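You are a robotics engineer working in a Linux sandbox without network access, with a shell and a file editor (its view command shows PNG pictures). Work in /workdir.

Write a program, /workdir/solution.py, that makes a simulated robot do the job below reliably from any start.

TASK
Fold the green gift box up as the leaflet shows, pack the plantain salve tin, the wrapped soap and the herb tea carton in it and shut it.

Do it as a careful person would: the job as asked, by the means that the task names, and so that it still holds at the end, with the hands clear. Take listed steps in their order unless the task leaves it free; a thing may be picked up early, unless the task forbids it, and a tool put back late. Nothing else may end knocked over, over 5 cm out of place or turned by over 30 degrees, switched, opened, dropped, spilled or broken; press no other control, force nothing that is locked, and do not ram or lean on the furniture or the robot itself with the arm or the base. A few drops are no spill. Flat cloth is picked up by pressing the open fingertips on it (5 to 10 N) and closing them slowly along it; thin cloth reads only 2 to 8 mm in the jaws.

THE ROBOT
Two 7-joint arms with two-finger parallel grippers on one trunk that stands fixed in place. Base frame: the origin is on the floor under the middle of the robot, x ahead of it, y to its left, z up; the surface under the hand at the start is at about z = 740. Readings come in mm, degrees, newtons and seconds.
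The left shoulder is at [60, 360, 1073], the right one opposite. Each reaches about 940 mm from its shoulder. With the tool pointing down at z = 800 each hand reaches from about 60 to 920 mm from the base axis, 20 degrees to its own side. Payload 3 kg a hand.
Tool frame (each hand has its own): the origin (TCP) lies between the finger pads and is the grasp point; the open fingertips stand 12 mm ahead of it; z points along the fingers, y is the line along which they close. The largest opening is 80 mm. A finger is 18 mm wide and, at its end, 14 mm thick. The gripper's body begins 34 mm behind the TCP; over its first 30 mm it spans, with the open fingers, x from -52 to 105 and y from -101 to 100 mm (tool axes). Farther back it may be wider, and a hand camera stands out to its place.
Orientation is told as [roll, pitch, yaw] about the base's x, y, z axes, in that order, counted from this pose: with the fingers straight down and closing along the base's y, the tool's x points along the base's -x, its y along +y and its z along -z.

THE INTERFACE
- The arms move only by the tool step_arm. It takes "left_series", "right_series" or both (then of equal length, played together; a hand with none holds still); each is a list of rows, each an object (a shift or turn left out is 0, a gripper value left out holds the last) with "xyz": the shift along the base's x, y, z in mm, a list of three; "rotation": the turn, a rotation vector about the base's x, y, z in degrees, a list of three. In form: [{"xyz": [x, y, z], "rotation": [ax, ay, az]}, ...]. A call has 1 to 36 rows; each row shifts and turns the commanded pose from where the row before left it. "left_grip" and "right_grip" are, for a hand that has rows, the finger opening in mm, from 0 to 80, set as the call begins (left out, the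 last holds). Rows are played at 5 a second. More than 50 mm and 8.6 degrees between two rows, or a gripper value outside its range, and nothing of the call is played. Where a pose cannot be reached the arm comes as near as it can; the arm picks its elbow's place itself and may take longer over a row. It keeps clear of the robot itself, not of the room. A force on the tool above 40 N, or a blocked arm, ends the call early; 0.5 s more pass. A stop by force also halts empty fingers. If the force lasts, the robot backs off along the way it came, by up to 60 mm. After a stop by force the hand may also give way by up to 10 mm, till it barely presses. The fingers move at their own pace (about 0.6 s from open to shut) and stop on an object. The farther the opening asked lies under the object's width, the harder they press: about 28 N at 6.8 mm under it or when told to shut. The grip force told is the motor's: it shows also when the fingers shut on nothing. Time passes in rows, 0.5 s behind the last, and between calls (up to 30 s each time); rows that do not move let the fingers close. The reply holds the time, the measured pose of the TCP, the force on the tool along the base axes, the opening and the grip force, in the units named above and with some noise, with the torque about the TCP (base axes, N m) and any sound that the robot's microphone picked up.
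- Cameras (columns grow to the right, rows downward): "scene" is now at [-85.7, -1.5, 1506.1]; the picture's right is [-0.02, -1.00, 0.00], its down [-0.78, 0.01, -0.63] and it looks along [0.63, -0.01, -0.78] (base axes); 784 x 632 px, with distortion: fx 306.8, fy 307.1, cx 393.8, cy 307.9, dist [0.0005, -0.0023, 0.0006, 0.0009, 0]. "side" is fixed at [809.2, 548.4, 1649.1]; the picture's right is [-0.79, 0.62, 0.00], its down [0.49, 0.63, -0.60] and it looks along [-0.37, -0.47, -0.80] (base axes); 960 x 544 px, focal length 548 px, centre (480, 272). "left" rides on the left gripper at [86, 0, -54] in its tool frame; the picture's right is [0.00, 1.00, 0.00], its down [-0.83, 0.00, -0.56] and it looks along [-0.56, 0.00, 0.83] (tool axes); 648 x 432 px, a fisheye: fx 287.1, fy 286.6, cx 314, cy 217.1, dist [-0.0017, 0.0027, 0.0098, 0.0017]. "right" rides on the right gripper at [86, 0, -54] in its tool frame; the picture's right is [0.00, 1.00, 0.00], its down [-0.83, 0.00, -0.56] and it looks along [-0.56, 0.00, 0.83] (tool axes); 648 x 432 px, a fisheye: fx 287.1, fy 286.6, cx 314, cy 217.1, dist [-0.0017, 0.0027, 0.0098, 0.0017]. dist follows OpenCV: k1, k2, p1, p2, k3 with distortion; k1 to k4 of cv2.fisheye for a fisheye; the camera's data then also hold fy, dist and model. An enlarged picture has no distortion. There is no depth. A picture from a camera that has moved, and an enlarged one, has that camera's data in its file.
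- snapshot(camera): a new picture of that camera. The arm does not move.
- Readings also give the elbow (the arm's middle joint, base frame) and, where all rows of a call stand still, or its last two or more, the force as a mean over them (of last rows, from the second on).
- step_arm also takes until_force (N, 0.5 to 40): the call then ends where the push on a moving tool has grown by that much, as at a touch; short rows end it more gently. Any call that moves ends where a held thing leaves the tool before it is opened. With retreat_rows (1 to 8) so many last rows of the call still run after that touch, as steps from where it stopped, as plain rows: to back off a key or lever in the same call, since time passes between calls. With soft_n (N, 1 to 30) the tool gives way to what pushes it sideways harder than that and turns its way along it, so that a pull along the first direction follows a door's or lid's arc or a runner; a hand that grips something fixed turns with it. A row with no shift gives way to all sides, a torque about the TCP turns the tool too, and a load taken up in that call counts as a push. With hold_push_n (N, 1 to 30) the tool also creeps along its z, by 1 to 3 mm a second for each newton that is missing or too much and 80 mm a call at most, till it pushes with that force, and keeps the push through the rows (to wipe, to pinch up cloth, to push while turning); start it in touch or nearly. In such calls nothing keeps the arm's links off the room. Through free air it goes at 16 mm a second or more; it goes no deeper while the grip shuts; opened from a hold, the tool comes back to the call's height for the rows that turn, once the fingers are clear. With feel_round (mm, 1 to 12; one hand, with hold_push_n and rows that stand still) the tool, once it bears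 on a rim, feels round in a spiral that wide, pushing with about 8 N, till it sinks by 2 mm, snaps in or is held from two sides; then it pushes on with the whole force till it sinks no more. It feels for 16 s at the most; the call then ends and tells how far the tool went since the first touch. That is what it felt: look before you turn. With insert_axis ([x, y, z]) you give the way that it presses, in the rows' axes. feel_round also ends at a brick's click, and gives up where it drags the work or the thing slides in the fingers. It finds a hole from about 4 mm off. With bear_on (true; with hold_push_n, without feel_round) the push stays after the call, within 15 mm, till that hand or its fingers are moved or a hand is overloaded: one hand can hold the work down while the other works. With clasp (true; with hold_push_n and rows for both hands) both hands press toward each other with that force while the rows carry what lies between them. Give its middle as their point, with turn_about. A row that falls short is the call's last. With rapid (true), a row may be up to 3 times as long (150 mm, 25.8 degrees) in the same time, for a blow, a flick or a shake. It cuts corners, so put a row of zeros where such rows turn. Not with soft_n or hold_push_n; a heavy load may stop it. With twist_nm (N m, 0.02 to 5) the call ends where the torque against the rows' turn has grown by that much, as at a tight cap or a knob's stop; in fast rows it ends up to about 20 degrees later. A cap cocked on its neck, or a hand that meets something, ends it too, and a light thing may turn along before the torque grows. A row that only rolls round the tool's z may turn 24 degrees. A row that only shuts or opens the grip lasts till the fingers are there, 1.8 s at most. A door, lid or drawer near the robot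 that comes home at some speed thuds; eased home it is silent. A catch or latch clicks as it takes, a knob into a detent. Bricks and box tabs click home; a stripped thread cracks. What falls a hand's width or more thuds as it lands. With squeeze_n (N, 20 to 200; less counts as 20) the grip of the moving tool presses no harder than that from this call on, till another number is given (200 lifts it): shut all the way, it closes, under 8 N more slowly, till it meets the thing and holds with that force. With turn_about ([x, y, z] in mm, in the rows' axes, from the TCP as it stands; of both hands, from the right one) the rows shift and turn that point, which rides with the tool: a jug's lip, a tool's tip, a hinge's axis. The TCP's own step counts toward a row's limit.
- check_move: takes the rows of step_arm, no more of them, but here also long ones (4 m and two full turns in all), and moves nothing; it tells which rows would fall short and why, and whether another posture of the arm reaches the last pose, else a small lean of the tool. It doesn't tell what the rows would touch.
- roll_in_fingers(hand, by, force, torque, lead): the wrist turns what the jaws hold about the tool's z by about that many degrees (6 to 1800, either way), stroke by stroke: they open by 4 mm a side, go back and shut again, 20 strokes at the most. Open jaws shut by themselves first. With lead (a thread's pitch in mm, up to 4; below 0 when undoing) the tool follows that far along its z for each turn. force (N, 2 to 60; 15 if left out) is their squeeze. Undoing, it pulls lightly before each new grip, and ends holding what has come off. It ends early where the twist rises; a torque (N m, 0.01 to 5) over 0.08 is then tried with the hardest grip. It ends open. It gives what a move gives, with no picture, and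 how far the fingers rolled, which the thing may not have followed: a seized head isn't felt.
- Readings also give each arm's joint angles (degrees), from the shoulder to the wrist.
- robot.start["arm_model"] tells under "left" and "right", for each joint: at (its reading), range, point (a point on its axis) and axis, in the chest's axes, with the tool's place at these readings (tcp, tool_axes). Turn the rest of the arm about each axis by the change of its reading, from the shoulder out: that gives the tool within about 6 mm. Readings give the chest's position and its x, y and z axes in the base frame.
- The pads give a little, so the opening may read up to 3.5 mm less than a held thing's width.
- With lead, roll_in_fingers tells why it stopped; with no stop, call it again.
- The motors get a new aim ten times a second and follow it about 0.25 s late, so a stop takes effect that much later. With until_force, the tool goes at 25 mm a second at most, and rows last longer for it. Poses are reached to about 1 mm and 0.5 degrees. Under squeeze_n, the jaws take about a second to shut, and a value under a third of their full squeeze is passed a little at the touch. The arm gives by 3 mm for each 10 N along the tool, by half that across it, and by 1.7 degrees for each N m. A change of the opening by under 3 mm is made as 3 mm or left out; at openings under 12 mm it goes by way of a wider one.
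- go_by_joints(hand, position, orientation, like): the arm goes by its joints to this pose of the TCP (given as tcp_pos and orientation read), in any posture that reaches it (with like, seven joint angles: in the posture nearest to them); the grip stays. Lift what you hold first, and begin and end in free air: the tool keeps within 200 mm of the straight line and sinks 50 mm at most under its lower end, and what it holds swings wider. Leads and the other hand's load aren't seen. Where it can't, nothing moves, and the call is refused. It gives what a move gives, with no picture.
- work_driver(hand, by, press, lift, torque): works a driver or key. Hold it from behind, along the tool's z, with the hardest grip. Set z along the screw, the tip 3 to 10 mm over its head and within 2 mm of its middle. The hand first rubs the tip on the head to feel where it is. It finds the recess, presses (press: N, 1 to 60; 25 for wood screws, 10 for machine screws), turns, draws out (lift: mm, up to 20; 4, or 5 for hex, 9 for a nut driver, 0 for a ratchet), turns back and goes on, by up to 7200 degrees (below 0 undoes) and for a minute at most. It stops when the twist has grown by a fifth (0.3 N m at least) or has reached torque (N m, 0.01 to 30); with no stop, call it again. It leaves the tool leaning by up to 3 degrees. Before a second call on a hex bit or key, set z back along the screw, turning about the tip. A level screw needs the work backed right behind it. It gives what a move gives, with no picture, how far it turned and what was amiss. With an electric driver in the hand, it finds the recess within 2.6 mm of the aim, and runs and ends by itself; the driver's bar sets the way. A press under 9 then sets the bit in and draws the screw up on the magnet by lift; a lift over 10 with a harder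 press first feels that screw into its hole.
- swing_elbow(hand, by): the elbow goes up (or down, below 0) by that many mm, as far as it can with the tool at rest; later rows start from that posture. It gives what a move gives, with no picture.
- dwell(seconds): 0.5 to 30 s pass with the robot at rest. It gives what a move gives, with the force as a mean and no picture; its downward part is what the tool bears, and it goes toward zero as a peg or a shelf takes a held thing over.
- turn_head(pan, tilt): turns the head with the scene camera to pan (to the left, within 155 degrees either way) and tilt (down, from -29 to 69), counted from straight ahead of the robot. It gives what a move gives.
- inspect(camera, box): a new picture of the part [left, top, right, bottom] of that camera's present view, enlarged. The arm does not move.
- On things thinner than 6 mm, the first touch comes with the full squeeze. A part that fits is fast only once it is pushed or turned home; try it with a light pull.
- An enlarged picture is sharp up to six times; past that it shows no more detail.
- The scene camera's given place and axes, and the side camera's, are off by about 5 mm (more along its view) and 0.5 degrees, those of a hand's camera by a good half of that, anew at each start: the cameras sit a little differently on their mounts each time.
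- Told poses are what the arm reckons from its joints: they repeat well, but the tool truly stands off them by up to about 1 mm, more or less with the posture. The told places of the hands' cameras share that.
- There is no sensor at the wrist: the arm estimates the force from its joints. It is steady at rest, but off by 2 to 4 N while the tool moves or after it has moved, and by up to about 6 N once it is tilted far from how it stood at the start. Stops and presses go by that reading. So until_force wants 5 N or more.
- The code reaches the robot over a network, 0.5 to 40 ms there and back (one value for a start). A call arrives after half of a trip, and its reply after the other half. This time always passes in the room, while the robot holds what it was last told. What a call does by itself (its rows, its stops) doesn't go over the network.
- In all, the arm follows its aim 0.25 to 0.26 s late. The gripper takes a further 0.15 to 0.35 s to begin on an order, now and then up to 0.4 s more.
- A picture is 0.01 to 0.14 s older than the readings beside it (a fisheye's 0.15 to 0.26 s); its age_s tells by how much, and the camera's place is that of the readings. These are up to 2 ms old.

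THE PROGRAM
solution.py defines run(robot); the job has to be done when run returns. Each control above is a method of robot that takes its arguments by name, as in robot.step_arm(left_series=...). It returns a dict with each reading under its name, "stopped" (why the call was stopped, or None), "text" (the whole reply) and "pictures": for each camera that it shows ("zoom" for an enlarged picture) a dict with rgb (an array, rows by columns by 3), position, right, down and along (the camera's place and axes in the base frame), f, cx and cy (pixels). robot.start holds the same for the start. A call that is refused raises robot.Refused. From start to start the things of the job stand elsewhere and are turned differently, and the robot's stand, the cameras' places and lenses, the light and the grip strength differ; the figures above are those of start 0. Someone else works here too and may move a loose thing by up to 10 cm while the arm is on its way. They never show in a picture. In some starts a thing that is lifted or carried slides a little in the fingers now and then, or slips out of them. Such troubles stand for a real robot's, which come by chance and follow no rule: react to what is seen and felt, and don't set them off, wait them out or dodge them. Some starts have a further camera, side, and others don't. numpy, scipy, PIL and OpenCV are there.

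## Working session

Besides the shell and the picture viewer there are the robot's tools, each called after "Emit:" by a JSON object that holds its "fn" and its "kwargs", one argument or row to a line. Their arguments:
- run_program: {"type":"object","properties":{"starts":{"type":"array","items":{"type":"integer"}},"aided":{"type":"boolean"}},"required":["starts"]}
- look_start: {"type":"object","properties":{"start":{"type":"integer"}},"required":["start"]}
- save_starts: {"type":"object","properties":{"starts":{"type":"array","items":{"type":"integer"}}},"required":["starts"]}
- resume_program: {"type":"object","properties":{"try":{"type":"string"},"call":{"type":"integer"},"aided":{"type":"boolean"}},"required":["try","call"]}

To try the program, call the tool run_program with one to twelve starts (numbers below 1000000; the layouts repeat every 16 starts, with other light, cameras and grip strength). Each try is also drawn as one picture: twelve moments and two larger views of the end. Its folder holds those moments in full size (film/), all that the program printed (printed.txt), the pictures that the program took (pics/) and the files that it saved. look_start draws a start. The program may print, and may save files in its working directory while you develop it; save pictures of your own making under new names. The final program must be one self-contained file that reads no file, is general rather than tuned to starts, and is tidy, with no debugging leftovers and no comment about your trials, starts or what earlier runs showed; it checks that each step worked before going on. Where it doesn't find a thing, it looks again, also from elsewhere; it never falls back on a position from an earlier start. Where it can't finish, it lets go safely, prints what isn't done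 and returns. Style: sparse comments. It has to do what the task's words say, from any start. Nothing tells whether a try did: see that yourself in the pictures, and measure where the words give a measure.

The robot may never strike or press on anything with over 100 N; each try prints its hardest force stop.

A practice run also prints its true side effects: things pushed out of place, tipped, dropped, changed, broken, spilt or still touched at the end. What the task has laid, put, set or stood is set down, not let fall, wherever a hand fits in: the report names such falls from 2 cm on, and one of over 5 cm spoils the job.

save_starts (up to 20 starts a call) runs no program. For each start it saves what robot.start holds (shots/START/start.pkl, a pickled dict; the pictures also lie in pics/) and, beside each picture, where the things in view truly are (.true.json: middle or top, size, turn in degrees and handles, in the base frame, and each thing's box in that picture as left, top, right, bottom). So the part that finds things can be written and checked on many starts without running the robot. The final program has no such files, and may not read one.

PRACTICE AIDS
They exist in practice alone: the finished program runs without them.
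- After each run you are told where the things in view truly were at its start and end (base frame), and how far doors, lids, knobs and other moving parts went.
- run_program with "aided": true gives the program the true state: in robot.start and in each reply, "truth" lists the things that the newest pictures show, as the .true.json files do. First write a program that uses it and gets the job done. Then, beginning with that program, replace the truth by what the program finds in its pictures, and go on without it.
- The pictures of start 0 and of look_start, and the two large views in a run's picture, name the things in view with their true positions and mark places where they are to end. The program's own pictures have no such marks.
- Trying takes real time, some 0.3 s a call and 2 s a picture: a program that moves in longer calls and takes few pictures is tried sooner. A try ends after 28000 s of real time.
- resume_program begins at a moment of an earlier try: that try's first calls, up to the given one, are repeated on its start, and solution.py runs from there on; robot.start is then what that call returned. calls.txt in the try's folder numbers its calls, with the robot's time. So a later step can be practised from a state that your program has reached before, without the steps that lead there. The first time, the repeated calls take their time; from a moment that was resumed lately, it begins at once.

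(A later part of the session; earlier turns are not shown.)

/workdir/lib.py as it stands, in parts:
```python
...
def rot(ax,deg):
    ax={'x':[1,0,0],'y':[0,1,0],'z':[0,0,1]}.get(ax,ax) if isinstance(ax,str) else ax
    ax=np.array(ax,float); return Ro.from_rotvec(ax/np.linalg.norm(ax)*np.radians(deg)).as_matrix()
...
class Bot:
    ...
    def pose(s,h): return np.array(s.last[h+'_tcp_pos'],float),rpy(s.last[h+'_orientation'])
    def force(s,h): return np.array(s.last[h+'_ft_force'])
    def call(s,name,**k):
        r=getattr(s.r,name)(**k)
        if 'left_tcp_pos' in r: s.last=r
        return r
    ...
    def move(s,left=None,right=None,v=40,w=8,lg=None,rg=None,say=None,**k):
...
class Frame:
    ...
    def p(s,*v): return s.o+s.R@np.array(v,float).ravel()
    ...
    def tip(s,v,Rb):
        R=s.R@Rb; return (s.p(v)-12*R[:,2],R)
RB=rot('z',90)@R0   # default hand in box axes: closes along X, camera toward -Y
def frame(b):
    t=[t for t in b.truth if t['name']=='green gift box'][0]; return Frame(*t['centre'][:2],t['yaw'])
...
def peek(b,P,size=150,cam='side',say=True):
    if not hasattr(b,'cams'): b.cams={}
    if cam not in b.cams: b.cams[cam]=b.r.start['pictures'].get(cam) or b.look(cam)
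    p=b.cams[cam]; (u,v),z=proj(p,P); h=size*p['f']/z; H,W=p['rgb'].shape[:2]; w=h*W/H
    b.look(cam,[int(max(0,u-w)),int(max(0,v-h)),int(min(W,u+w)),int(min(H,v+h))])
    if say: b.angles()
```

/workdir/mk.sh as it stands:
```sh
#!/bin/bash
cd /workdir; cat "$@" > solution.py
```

Emit:
{"fn": "run_program", "kwargs": {
  "starts": [15],
  "aided": true
}}

```text
start 15: the program ran to its end; ended at 83 s after 31 calls; force stops 0; side effects: gift left side is still touched; picture: runs/007_start15/film.png
truly, at the start (base frame, mm): green gift box middle [611.0, -10.0, 741.0], turned -89.0 degrees; plantain salve tin middle [721.0, 208.0, 749.0], turned -94.0 degrees; green gift box inside top [615.0, -10.0, 743.0], turned -89.0 degrees; wrapped soap middle [591.0, 286.0, 749.0], turned 25.0 degrees; herb tea carton middle [736.0, -393.0, 749.0], turned -177.0 degrees; green gift box right front ear middle [534.0, -125.0, 741.0], turned to -0.0 degrees (shut 90.0, open 0.0); green gift box right wall top middle [614.0, -164.0, 741.0], turned to 0.0 degrees (shut 90.0, open 0.0); green gift box right outer wall middle [613.0, -132.0, 741.0], turned to -0.0 degrees (shut 90.0, open 0.0); green gift box right inner wall middle [615.0, -195.0, 741.0], turned to 0.0 degrees (shut 90.0, open 0.0); green gift box front wall middle [530.0, -12.0, 741.0], turned to -0.0 degrees (shut 90.0, open 0.0); green gift box left inner wall middle [607.0, 175.0, 741.0], turned to 0.0 degrees (shut 90.0, open 0.0); green gift box left front ear middle [529.0, 101.0, 741.0], turned to -0.0 degrees (shut 90.0, open 0.0); green gift box right back ear middle [693.0, -122.0, 741.0], turned to 0.0 degrees (shut 90.0, open 0.0); green gift box left wall top middle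 [608.0, 143.0, 741.0], turned to 0.0 degrees (shut 90.0, open 0.0); green gift box left outer wall middle [608.0, 112.0, 741.0], turned to -0.0 degrees (shut 90.0, open 0.0); green gift box back wall middle [692.0, -9.0, 741.0], turned to -0.0 degrees (shut 90.0, open 0.0)
truly, at the end (base frame, mm): green gift box middle [613.0, -10.0, 741.0], turned -89.0 degrees; plantain salve tin middle [721.0, 208.0, 749.0], turned -94.0 degrees; green gift box inside top [617.0, -10.0, 743.0], turned -89.0 degrees; wrapped soap middle [591.0, 286.0, 749.0], turned 25.0 degrees; herb tea carton middle [736.0, -393.0, 749.0], turned -177.0 degrees; green gift box left outer wall middle [610.0, 112.0, 741.0], turned to -0.0 degrees (shut 90.0, open 0.0); green gift box left wall top middle [609.0, 144.0, 741.0], turned to 0.1 degrees (shut 90.0, open 0.0); green gift box left inner wall middle [608.0, 175.0, 742.0], turned to -0.0 degrees (shut 90.0, open 0.0); green gift box front wall middle [532.0, -12.0, 742.0], turned to 1.3 degrees (shut 90.0, open 0.0); green gift box left front ear middle [530.0, 101.0, 742.0], turned to 0.5 degrees (shut 90.0, open 0.0); green gift box left back ear middle [689.0, 105.0, 742.0], turned to 0.6 degrees (shut 90.0, open 0.0); green gift box right front ear middle [536.0, -125.0, 742.0], turned to -0.0 degrees (shut 90.0, open 0.0); green gift box right outer wall middle [616.0, -132.0, 742.0], turned to -0.0 degrees (shut 90.0, open 0.0); green gift box back wall middle [694.0, -8.0, 741.0], turned to -0.0 degrees (shut 90.0, open 0.0); green gift box right wall top middle [617.0, -164.0, 741.0], turned to 0.0 degrees (shut 90.0, open 0.0); green gift box left lid wing middle [771.0, 97.0, 742.0], turned to 0.5 degrees (shut 90.0, open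 0.0)
truly, parts that move: green gift box right front ear turns from 90 (shut) to 0 (open) degrees: -0 at the start, -0 to -0 on the way, -0 at the end; green gift box right wall top turns from 90 (shut) to 0 (open) degrees: 0 at the start, 0 to 0 on the way, 0 at the end; green gift box right outer wall turns from 90 (shut) to 0 (open) degrees: -0 at the start, -0 to -0 on the way, -0 at the end; green gift box right inner wall turns from 90 (shut) to 0 (open) degrees: 0 at the start, 0 to 0 on the way, 0 at the end; green gift box front wall turns from 90 (shut) to 0 (open) degrees: -0 at the start, -0 to 1.3 on the way, 1.3 at the end; green gift box left inner wall turns from 90 (shut) to 0 (open) degrees: 0 at the start, 0 to 0 on the way, -0 at the end; green gift box left front ear turns from 90 (shut) to 0 (open) degrees: -0 at the start, -0 to 0.5 on the way, 0.5 at the end; green gift box right back ear turns from 90 (shut) to 0 (open) degrees: 0 at the start, 0 to 0 on the way, -0 at the end
above t 3.0  left p[608.8 116.8 849.7] err[-0.   0.8 -0.7] o[ 0.  29.9 91.2] F[ 0.2 -1.7  1.5] g69.9 right p[486.1 -62.8 851.7] err[-0.8 -0.6 -0.3] o[ 0.2 -0.1  0.8] F[ 0.7 -0.3 -0.7] g0.0
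down t 5.8  left p[608.6 116.7 758. ] err[-0.2  0.7  4.6] o[-0.1 29.9 90.9] F[-4.1 -0.3 12.9] g69.9 right p[486.3 -62.6 752.6] err[-0.6 -0.4  0.6] o[ 0.2 -0.1  0.8] F[-0.3  0.   1.8] g0.0
[9.4, 39.5, 12.5, 115.3, 54.0, 25.1, 59.9] [27.6, 31.7, 5.9, 130.5, -9.7, 18.0, 41.1]
y-118 t 6.9  right p[493.2 -62.4 752.2] err[-0.7 -0.3  0.2] o[0.1 0.  0.8] F[-2.8  0.3  1.7] g0.0
y-117 t 8.0  right p[493.7 -62.6 752.2] err[-1.2 -0.6  0.2] o[0.2 0.  0.8] F[-3.   0.6  0.1] g0.0
y-116 t 9.1  right p[495.2 -62.9 752.2] err[-0.7 -0.9  0.2] o[0.2 0.  0.8] F[-5.  -0.5 -0.5] g0.0
y-115 t 10.2  right p[495.6 -62.6 752.2] err[-1.3 -0.6  0.2] o[0.1 0.  0.8] F[-5.2 -1.3 -0.3] g0.0
90 t 17.1  right p[549.  -62.9 793.8] err[-0.1 -1.8  0.3] o[ 0.2 -0.1  0.8] F[-1.8  0.6 -2.2] g0.0
    {'front wall': 1.3, 'left back ear': 0.6} [([613.0, -10.0, 742.0], -88.0, 0)]
    {'front wall': 1.3, 'left back ear': 0.6} [([613.0, -10.0, 742.0], -88.0, 0)]
    {'front wall': 1.3, 'left back ear': 0.6} [([613.0, -10.0, 741.0], -88.0, 0)]
105 t 42.0  right p[560.1 -62.7 796.6] err[-0.4 -1.8  0.3] o[ 0.2 -0.1  0.8] F[-2.5  0.3  0.3] g0.0
    {'front wall': 1.3, 'left back ear': 0.6} [([613.0, -10.0, 741.0], -88.0, 0)]
    {'front wall': 1.3, 'left back ear': 0.6} [([613.0, -10.0, 741.0], -88.0, 0)]
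120 t 47.0  right p[570.1 -62.2 792.2] err[-1.2 -1.5 -0. ] o[ 0.2 -0.1  0.8] F[-2.1 -0.4  0.6] g0.0
    {'front wall': 1.3, 'left back ear': 0.6} [([613.0, -10.0, 741.0], -88.0, 0)]
    {'front wall': 1.3, 'left back ear': 0.6} [([613.0, -10.0, 741.0], -88.0, 0)]
    {'front wall': 1.3, 'left back ear': 0.6} [([613.0, -10.0, 741.0], -89.0, 0)]
135 t 73.5  right p[579.6 -61.5 786.3] err[-1.  -1.   0.8] o[ 0.2 -0.1  0.8] F[-1.6 -0.7  0.5] g0.0
    {'front wall': 1.3, 'left back ear': 0.6} [([613.0, -10.0, 741.0], -89.0, 0)]
    {'front wall': 1.3, 'left back ear': 0.6} [([613.0, -10.0, 741.0], -89.0, 0)]
150 t 80.1  right p[586.1 -60.7 777.1] err[-1.8 -0.3  0.5] o[ 0.2 -0.1  0.8] F[-0.5 -0.2  1.8] g0.0
    {'front wall': 1.3, 'left back ear': 0.6} [([613.0, -10.0, 741.0], -89.0, 0)]
    {'front wall': 1.3, 'left back ear': 0.6} [([613.0, -10.0, 741.0], -89.0, 0)]
```

```bash
cd /workdir; cat > exp.py <<'E'
def run(robot):
    b=Bot(robot); b.truth=robot.start['truth']; F=frame(b)
    RL=rot('y',-30)@rot('z',90)@RB
    RV=rot('z',90)@RB; RP=rot('x',3)@RV
    def pad(y,z,R=RP):   # inner tip corner of the outer finger
        return F.tip(np.array([60,y,z])+R@[0,-40,0],R)
    b.move(left=[F.tip([-85,0,100],RL)],right=[pad(-118,100)],lg=70,rg=80,say='above')
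    b.move(left=[F.tip([-85,0,15],RL)],right=[pad(-118,10)])
    b.move(left=[F.tip([-85,0,1],RL)]*3,right=[pad(-118,.5)]*3,v=4,say='down')
    for y in (-110,-108,-106,-105): b.move(right=[pad(y,.5)]*3,say=f'y{y}')
    def arc(a):
        r=53; s,c=np.sin(np.radians(a)),np.cos(np.radians(a))
        return pad(-52.4-r*c-1.4*s,max(.5,r*s-np.interp(a,[40,80],[0,10])))
    b.move(right=[arc(a) for a in range(3,31,3)]+[arc(30)]*2,say='30')
    peek(b,F.p(0,-50,20),70,'scene')
    b.move(right=[arc(a) for a in range(33,91,3)]+[arc(90)]*2,say='90')
    peek(b,F.p(0,-50,20),70,'scene')
    for a in (90,105,120,135,150):
        if a>90:
            b.move(right=[pad(-52.4-44*np.cos(t)-1.4*np.sin(t),1.4+44*np.sin(t)-1.4*np.cos(t)) for t in np.radians(np.r_[np.arange(90,a+1,5),a,a])],v=10,say=a)
            peek(b,F.p(0,-50,20),70,'scene')
        b.move(right=[pad(-55,44),pad(-100,30)],v=10)
        peek(b,F.p(0,-50,20),70,'scene')
        if a in(120,):
            b.call('dwell',seconds=20); peek(b,F.p(0,-50,20),70,'scene')
E
./mk.sh lib.py exp.py
```

```text
(no output)
```

Emit:
{"fn": "run_program", "kwargs": {
  "starts": [15],
  "aided": true
}}

```text
start 15: the program ran to its end; ended at 63 s after 31 calls; force stops 0; side effects: gift is still touched; gift left side is still touched; picture: runs/008_start15/film.png
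truly, at the start (base frame, mm): green gift box middle [611.0, -10.0, 741.0], turned -89.0 degrees; plantain salve tin middle [721.0, 208.0, 749.0], turned -94.0 degrees; green gift box inside top [615.0, -10.0, 743.0], turned -89.0 degrees; wrapped soap middle [591.0, 286.0, 749.0], turned 25.0 degrees; herb tea carton middle [736.0, -393.0, 749.0], turned -177.0 degrees; green gift box right front ear middle [534.0, -125.0, 741.0], turned to -0.0 degrees (shut 90.0, open 0.0); green gift box right wall top middle [614.0, -164.0, 741.0], turned to 0.0 degrees (shut 90.0, open 0.0); green gift box right outer wall middle [613.0, -132.0, 741.0], turned to -0.0 degrees (shut 90.0, open 0.0); green gift box right inner wall middle [615.0, -195.0, 741.0], turned to 0.0 degrees (shut 90.0, open 0.0); green gift box front wall middle [530.0, -12.0, 741.0], turned to -0.0 degrees (shut 90.0, open 0.0); green gift box left inner wall middle [607.0, 175.0, 741.0], turned to 0.0 degrees (shut 90.0, open 0.0); green gift box left front ear middle [529.0, 101.0, 741.0], turned to -0.0 degrees (shut 90.0, open 0.0); green gift box right back ear middle [693.0, -122.0, 741.0], turned to 0.0 degrees (shut 90.0, open 0.0); green gift box left wall top middle [608.0, 143.0, 741.0], turned to 0.0 degrees (shut 90.0, open 0.0); green gift box left outer wall middle [608.0, 112.0, 741.0], turned to -0.0 degrees (shut 90.0, open 0.0); green gift box back wall middle [692.0, -9.0, 741.0], turned to -0.0 degrees (shut 90.0, open 0.0)
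truly, at the end (base frame, mm): green gift box middle [615.0, -10.0, 742.0], turned -88.0 degrees; plantain salve tin middle [721.0, 208.0, 749.0], turned -94.0 degrees; green gift box inside top [619.0, -10.0, 743.0], turned -88.0 degrees; wrapped soap middle [591.0, 286.0, 749.0], turned 25.0 degrees; herb tea carton middle [736.0, -393.0, 749.0], turned -177.0 degrees; green gift box left outer wall middle [610.0, 111.0, 741.0], turned to 0.0 degrees (shut 90.0, open 0.0); green gift box left wall top middle [609.0, 143.0, 742.0], turned to 0.0 degrees (shut 90.0, open 0.0); green gift box right front ear middle [541.0, -126.0, 742.0], turned to -0.0 degrees (shut 90.0, open 0.0); green gift box front wall middle [535.0, -14.0, 742.0], turned to 1.1 degrees (shut 90.0, open 0.0); green gift box left back ear middle [690.0, 106.0, 742.0], turned to 1.1 degrees (shut 90.0, open 0.0); green gift box left front ear middle [531.0, 99.0, 742.0], turned to 1.1 degrees (shut 90.0, open 0.0); green gift box left inner wall middle [608.0, 175.0, 742.0], turned to 0.0 degrees (shut 90.0, open 0.0); green gift box right outer wall middle [621.0, -132.0, 742.0], turned to 0.1 degrees (shut 90.0, open 0.0); green gift box back wall middle [697.0, -7.0, 742.0], turned to 0.0 degrees (shut 90.0, open 0.0); green gift box right wall top middle [622.0, -164.0, 742.0], turned to -0.1 degrees (shut 90.0, open 0.0); green gift box right inner wall middle [623.0, -195.0, 742.0], turned to -0.0 degrees (shut 90.0, open 0.0)
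truly, parts that move: green gift box right front ear turns from 90 (shut) to 0 (open) degrees: -0 at the start, -0 to -0 on the way, -0 at the end; green gift box right wall top turns from 90 (shut) to 0 (open) degrees: 0 at the start, -0.1 to 0 on the way, -0.1 at the end; green gift box right outer wall turns from 90 (shut) to 0 (open) degrees: -0 at the start, -0 to 0.1 on the way, 0.1 at the end; green gift box right inner wall turns from 90 (shut) to 0 (open) degrees: 0 at the start, 0 to 0 on the way, -0 at the end; green gift box front wall turns from 90 (shut) to 0 (open) degrees: -0 at the start, -0 to 1.1 on the way, 1.1 at the end; green gift box left inner wall turns from 90 (shut) to 0 (open) degrees: 0 at the start, 0 to 0 on the way, 0 at the end; green gift box left front ear turns from 90 (shut) to 0 (open) degrees: -0 at the start, -0 to 1.1 on the way, 1.1 at the end; green gift box right back ear turns from 90 (shut) to 0 (open) degrees: 0 at the start, 0 to 0 on the way, -0 at the end
.3  0.3 91.1] F[-0.1 -1.5 -0.1] g79.9
down t 5.8  left p[610.1  80.5 757.9] err[ 0.7 -0.5  6.5] o[ 0.  29.9 90.8] F[-6.5  1.4 16.6] g69.9 right p[533.2 -72.  754.8] err[-0.2 -0.6  0.2] o[-3.   0.1 90.9] F[-0.2 -0.6  1. ] g79.9
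y-110 t 6.9  right p[541.1 -71.9 754.6] err[-0.3 -0.7  0. ] o[-2.9  0.1 90.9] F[-1.1 -0.1 -0.2] g79.9
y-108 t 8.0  right p[542.6 -71.7 755. ] err[-0.8 -0.5  0.4] o[-2.9  0.1 90.9] F[-2.4 -0.1 -0.5] g79.9
y-106 t 9.2  right p[544.1 -72.  754.5] err[-1.3 -0.8 -0.1] o[-2.7  0.2 91. ] F[-5.9 -0.9  0.7] g79.9
y-105 t 10.3  right p[544.4 -71.9 754.4] err[-2.  -0.8 -0.2] o[-2.6  0.2 91.1] F[-6.4 -2.4  1.1] g79.9
30 t 13.2  right p[552.6 -71.3 780.4] err[ 0.2 -0.3 -0.2] o[-2.9  0.1 90.9] F[-0.5  0.1 -1.7] g79.9
    {'front wall': 1.1, 'left back ear': 1.1, 'left front ear': 1.1} [([617.0, -10.0, 742.0], -87.0, 0)]
90 t 18.1  right p[597.7 -71.5 796.9] err[ 0.1 -1.3 -0.2] o[-2.9  0.1 90.9] F[-1.1 -0.1 -0.9] g79.9
    {'left back ear': 1.1, 'left front ear': 1.1, 'front wall': 1.1} [([616.0, -10.0, 742.0], -87.0, 0)]
    {'front wall': 1.1, 'left back ear': 1.1, 'left front ear': 1.1} [([616.0, -10.0, 742.0], -87.0, 0)]
105 t 22.4  right p[608.5 -71.5 798.5] err[-0.5 -1.5  0.2] o[-2.9  0.1 90.9] F[-1.8 -0.6 -0.6] g79.9
    {'left back ear': 1.1, 'left front ear': 1.1, 'front wall': 1.1} [([616.0, -10.0, 742.0], -87.0, 0)]
    {'front wall': 1.1, 'left back ear': 1.1, 'left front ear': 1.1} [([616.0, -10.0, 742.0], -87.0, 0)]
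120 t 27.5  right p[618.9 -70.5 794.7] err[-0.9 -0.6  0.4] o[-2.9  0.1 90.9] F[-1.6  0.   0.8] g79.9
    {'left back ear': 1.1, 'left front ear': 1.1, 'front wall': 1.1} [([616.0, -10.0, 742.0], -87.0, 0)]
    {'front wall': 1.1, 'left back ear': 1.1, 'left front ear': 1.1} [([616.0, -10.0, 742.0], -87.0, 0)]
    {'front wall': 1.1, 'left back ear': 1.1, 'left front ear': 1.1} [([616.0, -10.0, 742.0], -88.0, 0)]
135 t 53.9  right p[628.2 -69.9 788.5] err[-0.9 -0.2  0.9] o[-2.9  0.1 90.9] F[-1.5 -0.1  1. ] g79.9
    {'left back ear': 1.1, 'left front ear': 1.1, 'front wall': 1.1} [([616.0, -10.0, 742.0], -88.0, 0)]
    {'front wall': 1.1, 'left back ear': 1.1, 'left front ear': 1.1} [([616.0, -10.0, 742.0], -88.0, 0)]
150 t 60.6  right p[636.  -69.9 779. ] err[-0.4 -0.3  0.3] o[-2.9  0.1 90.9] F[-0.4  0.   1.5] g79.9
    {'left back ear': 1.1, 'left front ear': 1.1, 'front wall': 1.1} [([616.0, -10.0, 742.0], -88.0, 0)]
    {'front wall': 1.1, 'left back ear': 1.1, 'left front ear': 1.1} [([615.0, -10.0, 742.0], -88.0, 0)]
```

```bash
cd /workdir; sed -i 's/\[-85,0,100\]/[-25,-15,100]/; s/\[-85,0,15\]/[-25,-15,15]/; s/\[-85,0,1\]/[-25,-15,1]/; s/lg=70/lg=50/; s/np.array(\[60,y,z\])/np.array([78,y,z])/; s/rot(.y.,-30)/rot("y",-38)/; s/for y in (-110,-108,-106,-105)/for y in (-108,-106)/; s/r=53;/r=54;/' exp.py; ./mk.sh lib.py exp.py
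```

```text
(no output)
```

Emit:
{"fn": "run_program", "kwargs": {
  "starts": [15],
  "aided": true
}}

```text
start 15: the program ran to its end; ended at 61 s after 29 calls; force stops 0; side effects: gift is still touched; gift front is still touched; picture: runs/009_start15/film.png
truly, at the start (base frame, mm): green gift box middle [611.0, -10.0, 741.0], turned -89.0 degrees; plantain salve tin middle [721.0, 208.0, 749.0], turned -94.0 degrees; green gift box inside top [615.0, -10.0, 743.0], turned -89.0 degrees; wrapped soap middle [591.0, 286.0, 749.0], turned 25.0 degrees; herb tea carton middle [736.0, -393.0, 749.0], turned -177.0 degrees; green gift box right front ear middle [534.0, -125.0, 741.0], turned to -0.0 degrees (shut 90.0, open 0.0); green gift box right wall top middle [614.0, -164.0, 741.0], turned to 0.0 degrees (shut 90.0, open 0.0); green gift box right outer wall middle [613.0, -132.0, 741.0], turned to -0.0 degrees (shut 90.0, open 0.0); green gift box right inner wall middle [615.0, -195.0, 741.0], turned to 0.0 degrees (shut 90.0, open 0.0); green gift box front wall middle [530.0, -12.0, 741.0], turned to -0.0 degrees (shut 90.0, open 0.0); green gift box left inner wall middle [607.0, 175.0, 741.0], turned to 0.0 degrees (shut 90.0, open 0.0); green gift box left front ear middle [529.0, 101.0, 741.0], turned to -0.0 degrees (shut 90.0, open 0.0); green gift box right back ear middle [693.0, -122.0, 741.0], turned to 0.0 degrees (shut 90.0, open 0.0); green gift box left wall top middle [608.0, 143.0, 741.0], turned to 0.0 degrees (shut 90.0, open 0.0); green gift box left outer wall middle [608.0, 112.0, 741.0], turned to -0.0 degrees (shut 90.0, open 0.0); green gift box back wall middle [692.0, -9.0, 741.0], turned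 to -0.0 degrees (shut 90.0, open 0.0)
truly, at the end (base frame, mm): green gift box middle [612.0, -10.0, 741.0], turned -89.0 degrees; plantain salve tin middle [721.0, 208.0, 749.0], turned -94.0 degrees; green gift box inside top [616.0, -10.0, 743.0], turned -89.0 degrees; wrapped soap middle [591.0, 286.0, 749.0], turned 25.0 degrees; herb tea carton middle [736.0, -393.0, 749.0], turned -177.0 degrees; green gift box right front ear middle [535.0, -125.0, 742.0], turned to 0.0 degrees (shut 90.0, open 0.0); green gift box front wall middle [531.0, -12.0, 742.0], turned to 1.1 degrees (shut 90.0, open 0.0); green gift box right outer wall middle [615.0, -132.0, 742.0], turned to 0.0 degrees (shut 90.0, open 0.0); green gift box left outer wall middle [609.0, 112.0, 742.0], turned to 0.0 degrees (shut 90.0, open 0.0); green gift box back wall middle [693.0, -8.0, 741.0], turned to -0.0 degrees (shut 90.0, open 0.0); green gift box left front ear middle [530.0, 101.0, 742.0], turned to 0.0 degrees (shut 90.0, open 0.0); green gift box right wall top middle [616.0, -164.0, 742.0], turned to -0.0 degrees (shut 90.0, open 0.0); green gift box left wall top middle [608.0, 144.0, 742.0], turned to -0.0 degrees (shut 90.0, open 0.0); green gift box left back ear middle [689.0, 105.0, 742.0], turned to 0.0 degrees (shut 90.0, open 0.0); green gift box right inner wall middle [617.0, -195.0, 742.0], turned to -0.0 degrees (shut 90.0, open 0.0); green gift box right back ear middle [695.0, -121.0, 742.0], turned to 0.0 degrees (shut 90.0, open 0.0)
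truly, parts that move: green gift box right front ear turns from 90 (shut) to 0 (open) degrees: -0 at the start, -0 to -0 on the way, 0 at the end; green gift box right wall top turns from 90 (shut) to 0 (open) degrees: 0 at the start, 0 to 0 on the way, -0 at the end; green gift box right outer wall turns from 90 (shut) to 0 (open) degrees: -0 at the start, -0 to -0 on the way, 0 at the end; green gift box right inner wall turns from 90 (shut) to 0 (open) degrees: 0 at the start, 0 to 0 on the way, -0 at the end; green gift box front wall turns from 90 (shut) to 0 (open) degrees: -0 at the start, -0 to 1.1 on the way, 1.1 at the end; green gift box left inner wall turns from 90 (shut) to 0 (open) degrees: 0 at the start, 0 to 0 on the way, -0 at the end; green gift box left front ear turns from 90 (shut) to 0 (open) degrees: -0 at the start, -0 to -0 on the way, 0 at the end; green gift box right back ear turns from 90 (shut) to 0 (open) degrees: 0 at the start, 0 to 0 on the way, 0 at the end
above t 3.2  left p[595.7  22.6 850.1] err[0.3 0.5 0.6] o[ 0.2 38.2 91.3] F[ 1.1 -0.7  0.8] g50.0 right p[533.  -90.  853.9] err[-0.7 -0.6 -0.2] o[-3.2  0.  91.1] F[ 0.  -1.5  0. ] g79.9
down t 6.0  left p[595.8  22.2 758. ] err[0.4 0.1 7.5] o[ 0.  38.3 91. ] F[-4.7  0.2 16.5] g50.0 right p[533.2 -89.7 754.4] err[-0.5 -0.3 -0.2] o[-3.2  0.  91. ] F[-0.4 -0.1  1. ] g79.9
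y-108 t 7.1  right p[542.9 -89.9 754.9] err[-0.8 -0.7  0.3] o[-3.2  0.  91. ] F[-1.9 -0.7  0.4] g79.9
y-106 t 8.3  right p[543.3 -89.8 754.7] err[-2.4 -0.6  0.1] o[-2.9  0.1 91.1] F[-5.2 -1.3  2. ] g79.9
30 t 11.2  right p[551.3 -89.2 781.2] err[-0.5 -0.2  0.1] o[-3.3  0.  91. ] F[ 1.  0. -1.] g79.9
    {'front wall': 1.1} [([612.0, -10.0, 741.0], -89.0, 0)]
90 t 16.1  right p[597.2 -90.  798. ] err[-0.7 -1.8 -0.1] o[-3.2  0.  91. ] F[-1.8  1.4 -1.5] g79.9
    {'front wall': 1.1} [([612.0, -10.0, 741.0], -89.0, 0)]
    {'front wall': 1.1} [([612.0, -10.0, 741.0], -89.0, 0)]
105 t 20.4  right p[608.5 -89.6 798.8] err[-0.8 -1.6  0.5] o[-3.2  0.  91. ] F[-1.8 -0.3 -0.4] g79.9
    {'front wall': 1.1} [([612.0, -10.0, 741.0], -89.0, 0)]
    {'front wall': 1.1} [([612.0, -10.0, 741.0], -89.0, 0)]
120 t 25.5  right p[619.1 -89.1 794.3] err[-1.  -1.2  0. ] o[-3.2  0.  91. ] F[-1.5 -0.5  0. ] g79.9
    {'front wall': 1.1} [([612.0, -10.0, 741.0], -89.0, 0)]
    {'front wall': 1.1} [([612.0, -10.0, 741.0], -89.0, 0)]
    {'front wall': 1.1} [([612.0, -10.0, 741.0], -89.0, 0)]
135 t 51.9  right p[628.2 -88.2 787.8] err[-1.2 -0.5  0.2] o[-3.2  0.  91. ] F[-1.3 -0.4  0.4] g79.9
    {'front wall': 1.1} [([612.0, -10.0, 741.0], -89.0, 0)]
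    {'front wall': 1.1} [([612.0, -10.0, 741.0], -89.0, 0)]
150 t 58.6  right p[634.9 -88.1 779.4] err[-1.8 -0.5  0.7] o[-3.2  0.  91. ] F[-1.6  0.5  0.6] g79.9
    {'front wall': 1.1} [([612.0, -10.0, 741.0], -89.0, 0)]
    {'front wall': 1.1} [([612.0, -10.0, 741.0], -89.0, 0)]
```

```bash
cd /workdir; cat >> lib.py <<'E'
def ang(b,name):
    return next((t['now'] for t in b.truth if t['name']=='green gift box '+name),None)
def boxp(b):
    return [(t['centre'],t['yaw'],t['tilt']) for t in b.truth if t['name']=='green gift box']
E
cat > exp.py <<'E'
def run(robot):
    b=Bot(robot); b.truth=robot.start['truth']; F=frame(b)
    RL=rot('y',-38)@rot('z',90)@RB
    RV=rot('z',90)@RB; RP=rot('x',3)@RV
    def pad(y,z,R=RP):
        return F.tip(np.array([60,y,z])+R@[0,-40,0],R)
    def st(n):
        peek(b,F.p(40,-70,20),50,'scene',False); print(n,ang(b,'front wall'),boxp(b),b.force('right'),b.force('left'),b.pose('right')[0]-b.cmd['right'][0]); return ang(b,'front wall')
    b.move(left=[F.tip([-25,-10,100],RL)],right=[pad(-118,100)],lg=50,rg=80)
    b.move(left=[F.tip([-25,-10,15],RL)],right=[pad(-118,10)])
    b.move(left=[F.tip([-25,-10,-2],RL)]*3,v=4)
    for r in (52,50,47):
        def arc(a):
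            s,c=np.sin(np.radians(a)),np.cos(np.radians(a))
            return pad(-52.4-r*c-1.4*s,max(.3,55*s-np.interp(a,[40,80],[0,10])))
        b.move(right=[pad(-118,10),pad(-118,.3),pad(-112,.3)],v=10)
        b.move(right=[arc(0)]*3,v=2); st('in')
        ok=True
        for a in (4,8,12,16,20,25,30,40,50,70,90):
            b.move(right=[arc(a-3),arc(a-2),arc(a-1)]+[arc(a)]*3,v=3)
            if st(a)<a/2: ok=False; break
        if ok: break
        b.move(right=[pad(-118,50)]); peek(b,F.p(40,-70,20),50,'scene',False); F=frame(b)
    else: return
    for a in (90,105,120,135,150):
        if a>90:
            b.move(right=[pad(-52.4-44*np.cos(t)-1.4*np.sin(t),1.4+44*np.sin(t)-1.4*np.cos(t)) for t in np.radians(np.r_[np.arange(90,a+1,5),a,a])],v=10); st(a)
        b.move(right=[pad(-55,44),pad(-100,30)],v=10); st('free')
        if a in(120,):
            b.call('dwell',seconds=20); st('later')
E
./mk.sh lib.py exp.py
```

```text
(no output)
```

Emit:
{"fn": "run_program", "kwargs": {
  "starts": [15],
  "aided": true
}}

```text
start 15: the program ran to its end; ended at 31 s after 30 calls; force stops 0; side effects: gift is still touched; picture: runs/010_start15/film.png
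truly, at the start (base frame, mm): green gift box middle [611.0, -10.0, 741.0], turned -89.0 degrees; plantain salve tin middle [721.0, 208.0, 749.0], turned -94.0 degrees; green gift box inside top [615.0, -10.0, 743.0], turned -89.0 degrees; wrapped soap middle [591.0, 286.0, 749.0], turned 25.0 degrees; herb tea carton middle [736.0, -393.0, 749.0], turned -177.0 degrees; green gift box right front ear middle [534.0, -125.0, 741.0], turned to -0.0 degrees (shut 90.0, open 0.0); green gift box right wall top middle [614.0, -164.0, 741.0], turned to 0.0 degrees (shut 90.0, open 0.0); green gift box right outer wall middle [613.0, -132.0, 741.0], turned to -0.0 degrees (shut 90.0, open 0.0); green gift box right inner wall middle [615.0, -195.0, 741.0], turned to 0.0 degrees (shut 90.0, open 0.0); green gift box front wall middle [530.0, -12.0, 741.0], turned to -0.0 degrees (shut 90.0, open 0.0); green gift box left inner wall middle [607.0, 175.0, 741.0], turned to 0.0 degrees (shut 90.0, open 0.0); green gift box left front ear middle [529.0, 101.0, 741.0], turned to -0.0 degrees (shut 90.0, open 0.0); green gift box right back ear middle [693.0, -122.0, 741.0], turned to 0.0 degrees (shut 90.0, open 0.0); green gift box left wall top middle [608.0, 143.0, 741.0], turned to 0.0 degrees (shut 90.0, open 0.0); green gift box left outer wall middle [608.0, 112.0, 741.0], turned to -0.0 degrees (shut 90.0, open 0.0); green gift box back wall middle [692.0, -9.0, 741.0], turned to -0.0 degrees (shut 90.0, open 0.0)
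truly, at the end (base frame, mm): green gift box middle [618.0, -7.0, 741.0], turned -86.0 degrees; plantain salve tin middle [721.0, 208.0, 749.0], turned -94.0 degrees; green gift box inside top [622.0, -6.0, 743.0], turned -86.0 degrees; wrapped soap middle [591.0, 286.0, 749.0], turned 25.0 degrees; herb tea carton middle [736.0, -393.0, 749.0], turned -177.0 degrees; green gift box front wall middle [538.0, -13.0, 742.0], turned to 0.9 degrees (shut 90.0, open 0.0); green gift box right front ear middle [548.0, -125.0, 742.0], turned to 0.0 degrees (shut 90.0, open 0.0); green gift box left outer wall middle [609.0, 115.0, 742.0], turned to 0.0 degrees (shut 90.0, open 0.0); green gift box back wall middle [699.0, -1.0, 742.0], turned to 0.0 degrees (shut 90.0, open 0.0); green gift box left front ear middle [531.0, 100.0, 742.0], turned to 0.0 degrees (shut 90.0, open 0.0); green gift box left back ear middle [689.0, 112.0, 742.0], turned to 0.0 degrees (shut 90.0, open 0.0); green gift box right outer wall middle [628.0, -128.0, 742.0], turned to 0.0 degrees (shut 90.0, open 0.0); green gift box left wall top middle [607.0, 147.0, 742.0], turned to -0.0 degrees (shut 90.0, open 0.0); green gift box right wall top middle [630.0, -160.0, 742.0], turned to -0.0 degrees (shut 90.0, open 0.0); green gift box left inner wall middle [604.0, 178.0, 742.0], turned to -0.0 degrees (shut 90.0, open 0.0); green gift box right inner wall middle [633.0, -191.0, 742.0], turned to -0.0 degrees (shut 90.0, open 0.0)
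truly, parts that move: green gift box right front ear turns from 90 (shut) to 0 (open) degrees: -0 at the start, -0 to -0 on the way, 0 at the end; green gift box right wall top turns from 90 (shut) to 0 (open) degrees: 0 at the start, 0 to 0 on the way, -0 at the end; green gift box right outer wall turns from 90 (shut) to 0 (open) degrees: -0 at the start, -0 to -0 on the way, 0 at the end; green gift box right inner wall turns from 90 (shut) to 0 (open) degrees: 0 at the start, 0 to 0 on the way, -0 at the end; green gift box front wall turns from 90 (shut) to 0 (open) degrees: -0 at the start, -0 to 8.9 on the way, 0.9 at the end; green gift box left inner wall turns from 90 (shut) to 0 (open) degrees: 0 at the start, 0 to 0 on the way, -0 at the end; green gift box left front ear turns from 90 (shut) to 0 (open) degrees: -0 at the start, -0 to -0 on the way, 0 at the end; green gift box right back ear turns from 90 (shut) to 0 (open) degrees: 0 at the start, 0 to 0 on the way, 0 at the end
in 0.0 [([611.0, -10.0, 741.0], -89.0, 0)] [-33.5  -5.9   8.3] [-2.6 -0.1 19.9] [-12.5  -1.1  -1.1]
4 0.0 [([611.0, -10.0, 741.0], -89.0, 0)] [-31.3  -4.1   1.3] [-2.8  0.1 19.8] [-12.5  -1.1  -4.6]
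in -0.0 [([613.0, -10.0, 741.0], -88.0, 0)] [-9.3 -1.8  1.3] [-1.1  0.1 20.2] [-3.7 -1.1  0. ]
4 2.4 [([614.0, -9.0, 741.0], -88.0, 0)] [-6.9  0.6 -3.2] [ 0.2  0.2 20.2] [-2.6 -1.  -1.1]
8 5.9 [([614.0, -9.0, 741.0], -88.0, 0)] [-6.5 -1.8 -4. ] [ 0.1  0.4 20.1] [-2.4 -1.  -1.2]
12 8.9 [([614.0, -9.0, 741.0], -88.0, 0)] [-5.8  0.1 -4.9] [ 0.5  0.1 20.3] [-2.3 -1.1 -1.7]
16 0.0 [([614.0, -9.0, 741.0], -88.0, 0)] [-0.2  0.5 -2.1] [ 0.   0.1 20.4] [ 0.3 -0.5  0.2]
in -0.0 [([618.0, -7.0, 741.0], -86.0, 0)] [-13.2  -3.3   3.6] [ 4.3  0.4 18.9] [-3.5 -1.2 -0.3]
4 1.3 [([618.0, -7.0, 741.0], -86.0, 0)] [-10.2  -4.4  -1.6] [ 4.6  0.7 18.9] [-2.8 -1.5 -2.3]
```

```bash
cd /workdir
cat > exp.py <<'E'
def run(robot):
    b=Bot(robot); b.truth=robot.start['truth']; F=frame(b)
    RL=rot('y',-38)@rot('z',90)@RB
    RP=rot('y',3)@RB
    def pad(x,z,R=RP):
        return F.tip(np.array([x,0,z])+R@[0,40,0],R)
    def st(n):
        peek(b,F.p(120,0,50),70,'scene',False); print(n,[ang(b,'right '+k) for k in('outer wall','wall top','inner wall')],boxp(b)[0][::2],b.force('right')); return ang(b,'right outer wall')
    b.move(left=[F.tip([-60,0,100],RL)],right=[pad(222,100)],lg=50,rg=80)
    b.move(left=[F.tip([-60,0,15],RL)],right=[pad(222,10)])
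    b.move(left=[F.tip([-60,0,0],RL)]*3,v=4)
    def arc(a):
        s,c=np.sin(np.radians(a)),np.cos(np.radians(a)); r=np.interp(a,[0,20,45,70],[116,115,112,102])
        return pad(93.2+r*c+1.4*s,max(.3,r*s))
    b.move(right=[pad(222,.3),pad(215,.3)],v=10)
    b.move(right=[arc(0)]*3,v=2); st('in')
    a0=0
    for a in (10,20,30,45,60,75,90):
        b.move(right=[arc(x) for x in np.arange(a0,a+.1,2.5)]+[arc(a)]*3,v=6); a0=a
        if st(a)<a/4: return
    for a in (90,110,130,145):
        if a>90:
            b.move(right=[arc(x) for x in np.arange(90,a+.1,5)]+[arc(a)]*3,v=10); st(a)
        b.move(right=[arc(x) for x in np.arange(a,a-16,-5)]+[arc(a-15)]*3,v=10); st('-15')
        b.move(right=[arc(x) for x in np.arange(a-15,89,-5)]+[pad(180,100)],v=10); st('free')
        if a in(110,):
            b.call('dwell',seconds=20); st('later')
        b.move(right=[pad(220,100),pad(220,30),pad(190,30)]+[pad(93.2+102*np.cos(t),102*np.sin(t)) for t in np.radians(np.arange(20,91,10))],v=20)
E
./mk.sh lib.py exp.py
```

```text
(no output)
```

Emit:
{"fn": "run_program", "kwargs": {
  "starts": [15],
  "aided": true
}}

```text
start 15: the program ran to its end; ended at 13 s after 10 calls; force stops 0; side effects: gift is still touched; picture: runs/011_start15/film.png
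truly, at the start (base frame, mm): green gift box middle [611.0, -10.0, 741.0], turned -89.0 degrees; plantain salve tin middle [721.0, 208.0, 749.0], turned -94.0 degrees; green gift box inside top [615.0, -10.0, 743.0], turned -89.0 degrees; wrapped soap middle [591.0, 286.0, 749.0], turned 25.0 degrees; herb tea carton middle [736.0, -393.0, 749.0], turned -177.0 degrees; green gift box right front ear middle [534.0, -125.0, 741.0], turned to -0.0 degrees (shut 90.0, open 0.0); green gift box right wall top middle [614.0, -164.0, 741.0], turned to 0.0 degrees (shut 90.0, open 0.0); green gift box right outer wall middle [613.0, -132.0, 741.0], turned to -0.0 degrees (shut 90.0, open 0.0); green gift box right inner wall middle [615.0, -195.0, 741.0], turned to 0.0 degrees (shut 90.0, open 0.0); green gift box front wall middle [530.0, -12.0, 741.0], turned to -0.0 degrees (shut 90.0, open 0.0); green gift box left inner wall middle [607.0, 175.0, 741.0], turned to 0.0 degrees (shut 90.0, open 0.0); green gift box left front ear middle [529.0, 101.0, 741.0], turned to -0.0 degrees (shut 90.0, open 0.0); green gift box right back ear middle [693.0, -122.0, 741.0], turned to 0.0 degrees (shut 90.0, open 0.0); green gift box left wall top middle [608.0, 143.0, 741.0], turned to 0.0 degrees (shut 90.0, open 0.0); green gift box left outer wall middle [608.0, 112.0, 741.0], turned to -0.0 degrees (shut 90.0, open 0.0); green gift box back wall middle [692.0, -9.0, 741.0], turned to -0.0 degrees (shut 90.0, open 0.0)
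truly, at the end (base frame, mm): green gift box middle [611.0, -10.0, 741.0], turned -89.0 degrees; plantain salve tin middle [721.0, 208.0, 749.0], turned -94.0 degrees; green gift box inside top [615.0, -10.0, 743.0], turned -89.0 degrees; wrapped soap middle [591.0, 286.0, 749.0], turned 25.0 degrees; herb tea carton middle [736.0, -393.0, 749.0], turned -177.0 degrees; green gift box right wall top middle [614.0, -164.0, 742.0], turned to 0.0 degrees (shut 90.0, open 0.0); green gift box left outer wall middle [609.0, 112.0, 741.0], turned to 0.0 degrees (shut 90.0, open 0.0); green gift box right inner wall middle [615.0, -195.0, 742.0], turned to 0.2 degrees (shut 90.0, open 0.0); green gift box right outer wall middle [614.0, -132.0, 741.0], turned to -0.0 degrees (shut 90.0, open 0.0); green gift box left wall top middle [608.0, 143.0, 742.0], turned to -0.0 degrees (shut 90.0, open 0.0); green gift box left back ear middle [688.0, 104.0, 741.0], turned to 0.0 degrees (shut 90.0, open 0.0); green gift box left front ear middle [529.0, 101.0, 742.0], turned to 0.0 degrees (shut 90.0, open 0.0); green gift box back wall middle [692.0, -9.0, 741.0], turned to 0.0 degrees (shut 90.0, open 0.0); green gift box front wall middle [530.0, -12.0, 742.0], turned to 0.0 degrees (shut 90.0, open 0.0); green gift box right front ear middle [534.0, -125.0, 742.0], turned to 0.0 degrees (shut 90.0, open 0.0); green gift box right back ear middle [693.0, -122.0, 742.0], turned to 0.0 degrees (shut 90.0, open 0.0)
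truly, parts that move: green gift box right front ear turns from 90 (shut) to 0 (open) degrees: -0 at the start, -0 to -0 on the way, 0 at the end; green gift box right wall top turns from 90 (shut) to 0 (open) degrees: 0 at the start, 0 to 6.2 on the way, 0 at the end; green gift box right outer wall turns from 90 (shut) to 0 (open) degrees: -0 at the start, -0 to 3.4 on the way, -0 at the end; green gift box right inner wall turns from 90 (shut) to 0 (open) degrees: 0 at the start, 0 to 5.9 on the way, 0.2 at the end; green gift box front wall turns from 90 (shut) to 0 (open) degrees: -0 at the start, -0 to -0 on the way, 0 at the end; green gift box left inner wall turns from 90 (shut) to 0 (open) degrees: 0 at the start, 0 to 0 on the way, 0 at the end; green gift box left front ear turns from 90 (shut) to 0 (open) degrees: -0 at the start, -0 to -0 on the way, 0 at the end; green gift box right back ear turns from 90 (shut) to 0 (open) degrees: 0 at the start, 0 to 0 on the way, 0 at the end
in [-0.0, -0.0, -0.0] ([611.0, -10.0, 741.0], 0) [-0.3 -7.6  0.7]
10 [3.4, 6.2, 5.9] ([611.0, -10.0, 741.0], 0) [-0.2 -5.2 -1.9]
20 [-0.0, 0.0, 0.2] ([611.0, -10.0, 741.0], 0) [ 0.9 -0.7 -1.4]
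```

```bash
cd /workdir
cat > exp.py <<'E'
def run(robot):
    b=Bot(robot); b.truth=robot.start['truth']; F=frame(b)
    RL=rot('y',-38)@rot('z',90)@RB
    RP=rot('x',45)@RB
    def pad(y,z,R=RP):   # upper tip corner
        return F.tip(np.array([60,y,z])+R@[7.5,0,1.5],R)
    def st(n):
        peek(b,F.p(40,-70,20),70,'scene',False); print(n,ang(b,'front wall'),boxp(b)[0][::2],b.force('right')); return ang(b,'front wall')
    b.move(left=[F.tip([-40,20,100],RL)],right=[pad(-200,100)],lg=30,rg=0)
    b.move(left=[F.tip([-40,20,15],RL)])
    b.move(left=[F.tip([-40,20,4],RL)]*2,v=4)
    b.move(left=[F.tip([-40,-30,4],RL)]*2,v=8,say='drag')
    b.move(left=[F.tip([-40,-30,-1],RL)]*2,v=4)
    st('x'); F=frame(b)
    def arc(a):
        s,c=np.sin(np.radians(a)),np.cos(np.radians(a)); r=47
        return pad(-52.4-r*c-1.5*s,1.5+r*s-1.5*c)
    b.move(right=[pad(-140,-20),arc(-25)]); a0=-25
    for a,back in ((10,0),(20,0),(30,0),(45,1),(60,0),(90,1),(110,1),(125,1),(140,1)):
        b.move(right=[arc(x) for x in np.arange(a0,a+.1,5)]+[arc(a)]*3,v=6); a0=a; st(a)
        if back:
            a0=max(-5,a-70); b.move(right=[arc(x) for x in np.arange(a,a0-.1,-5)]+[arc(a0)]*3,v=6); st('free')
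        if a==110:
            b.call('dwell',seconds=20); st('later')
E
./mk.sh lib.py exp.py
```

```text
(no output)
```

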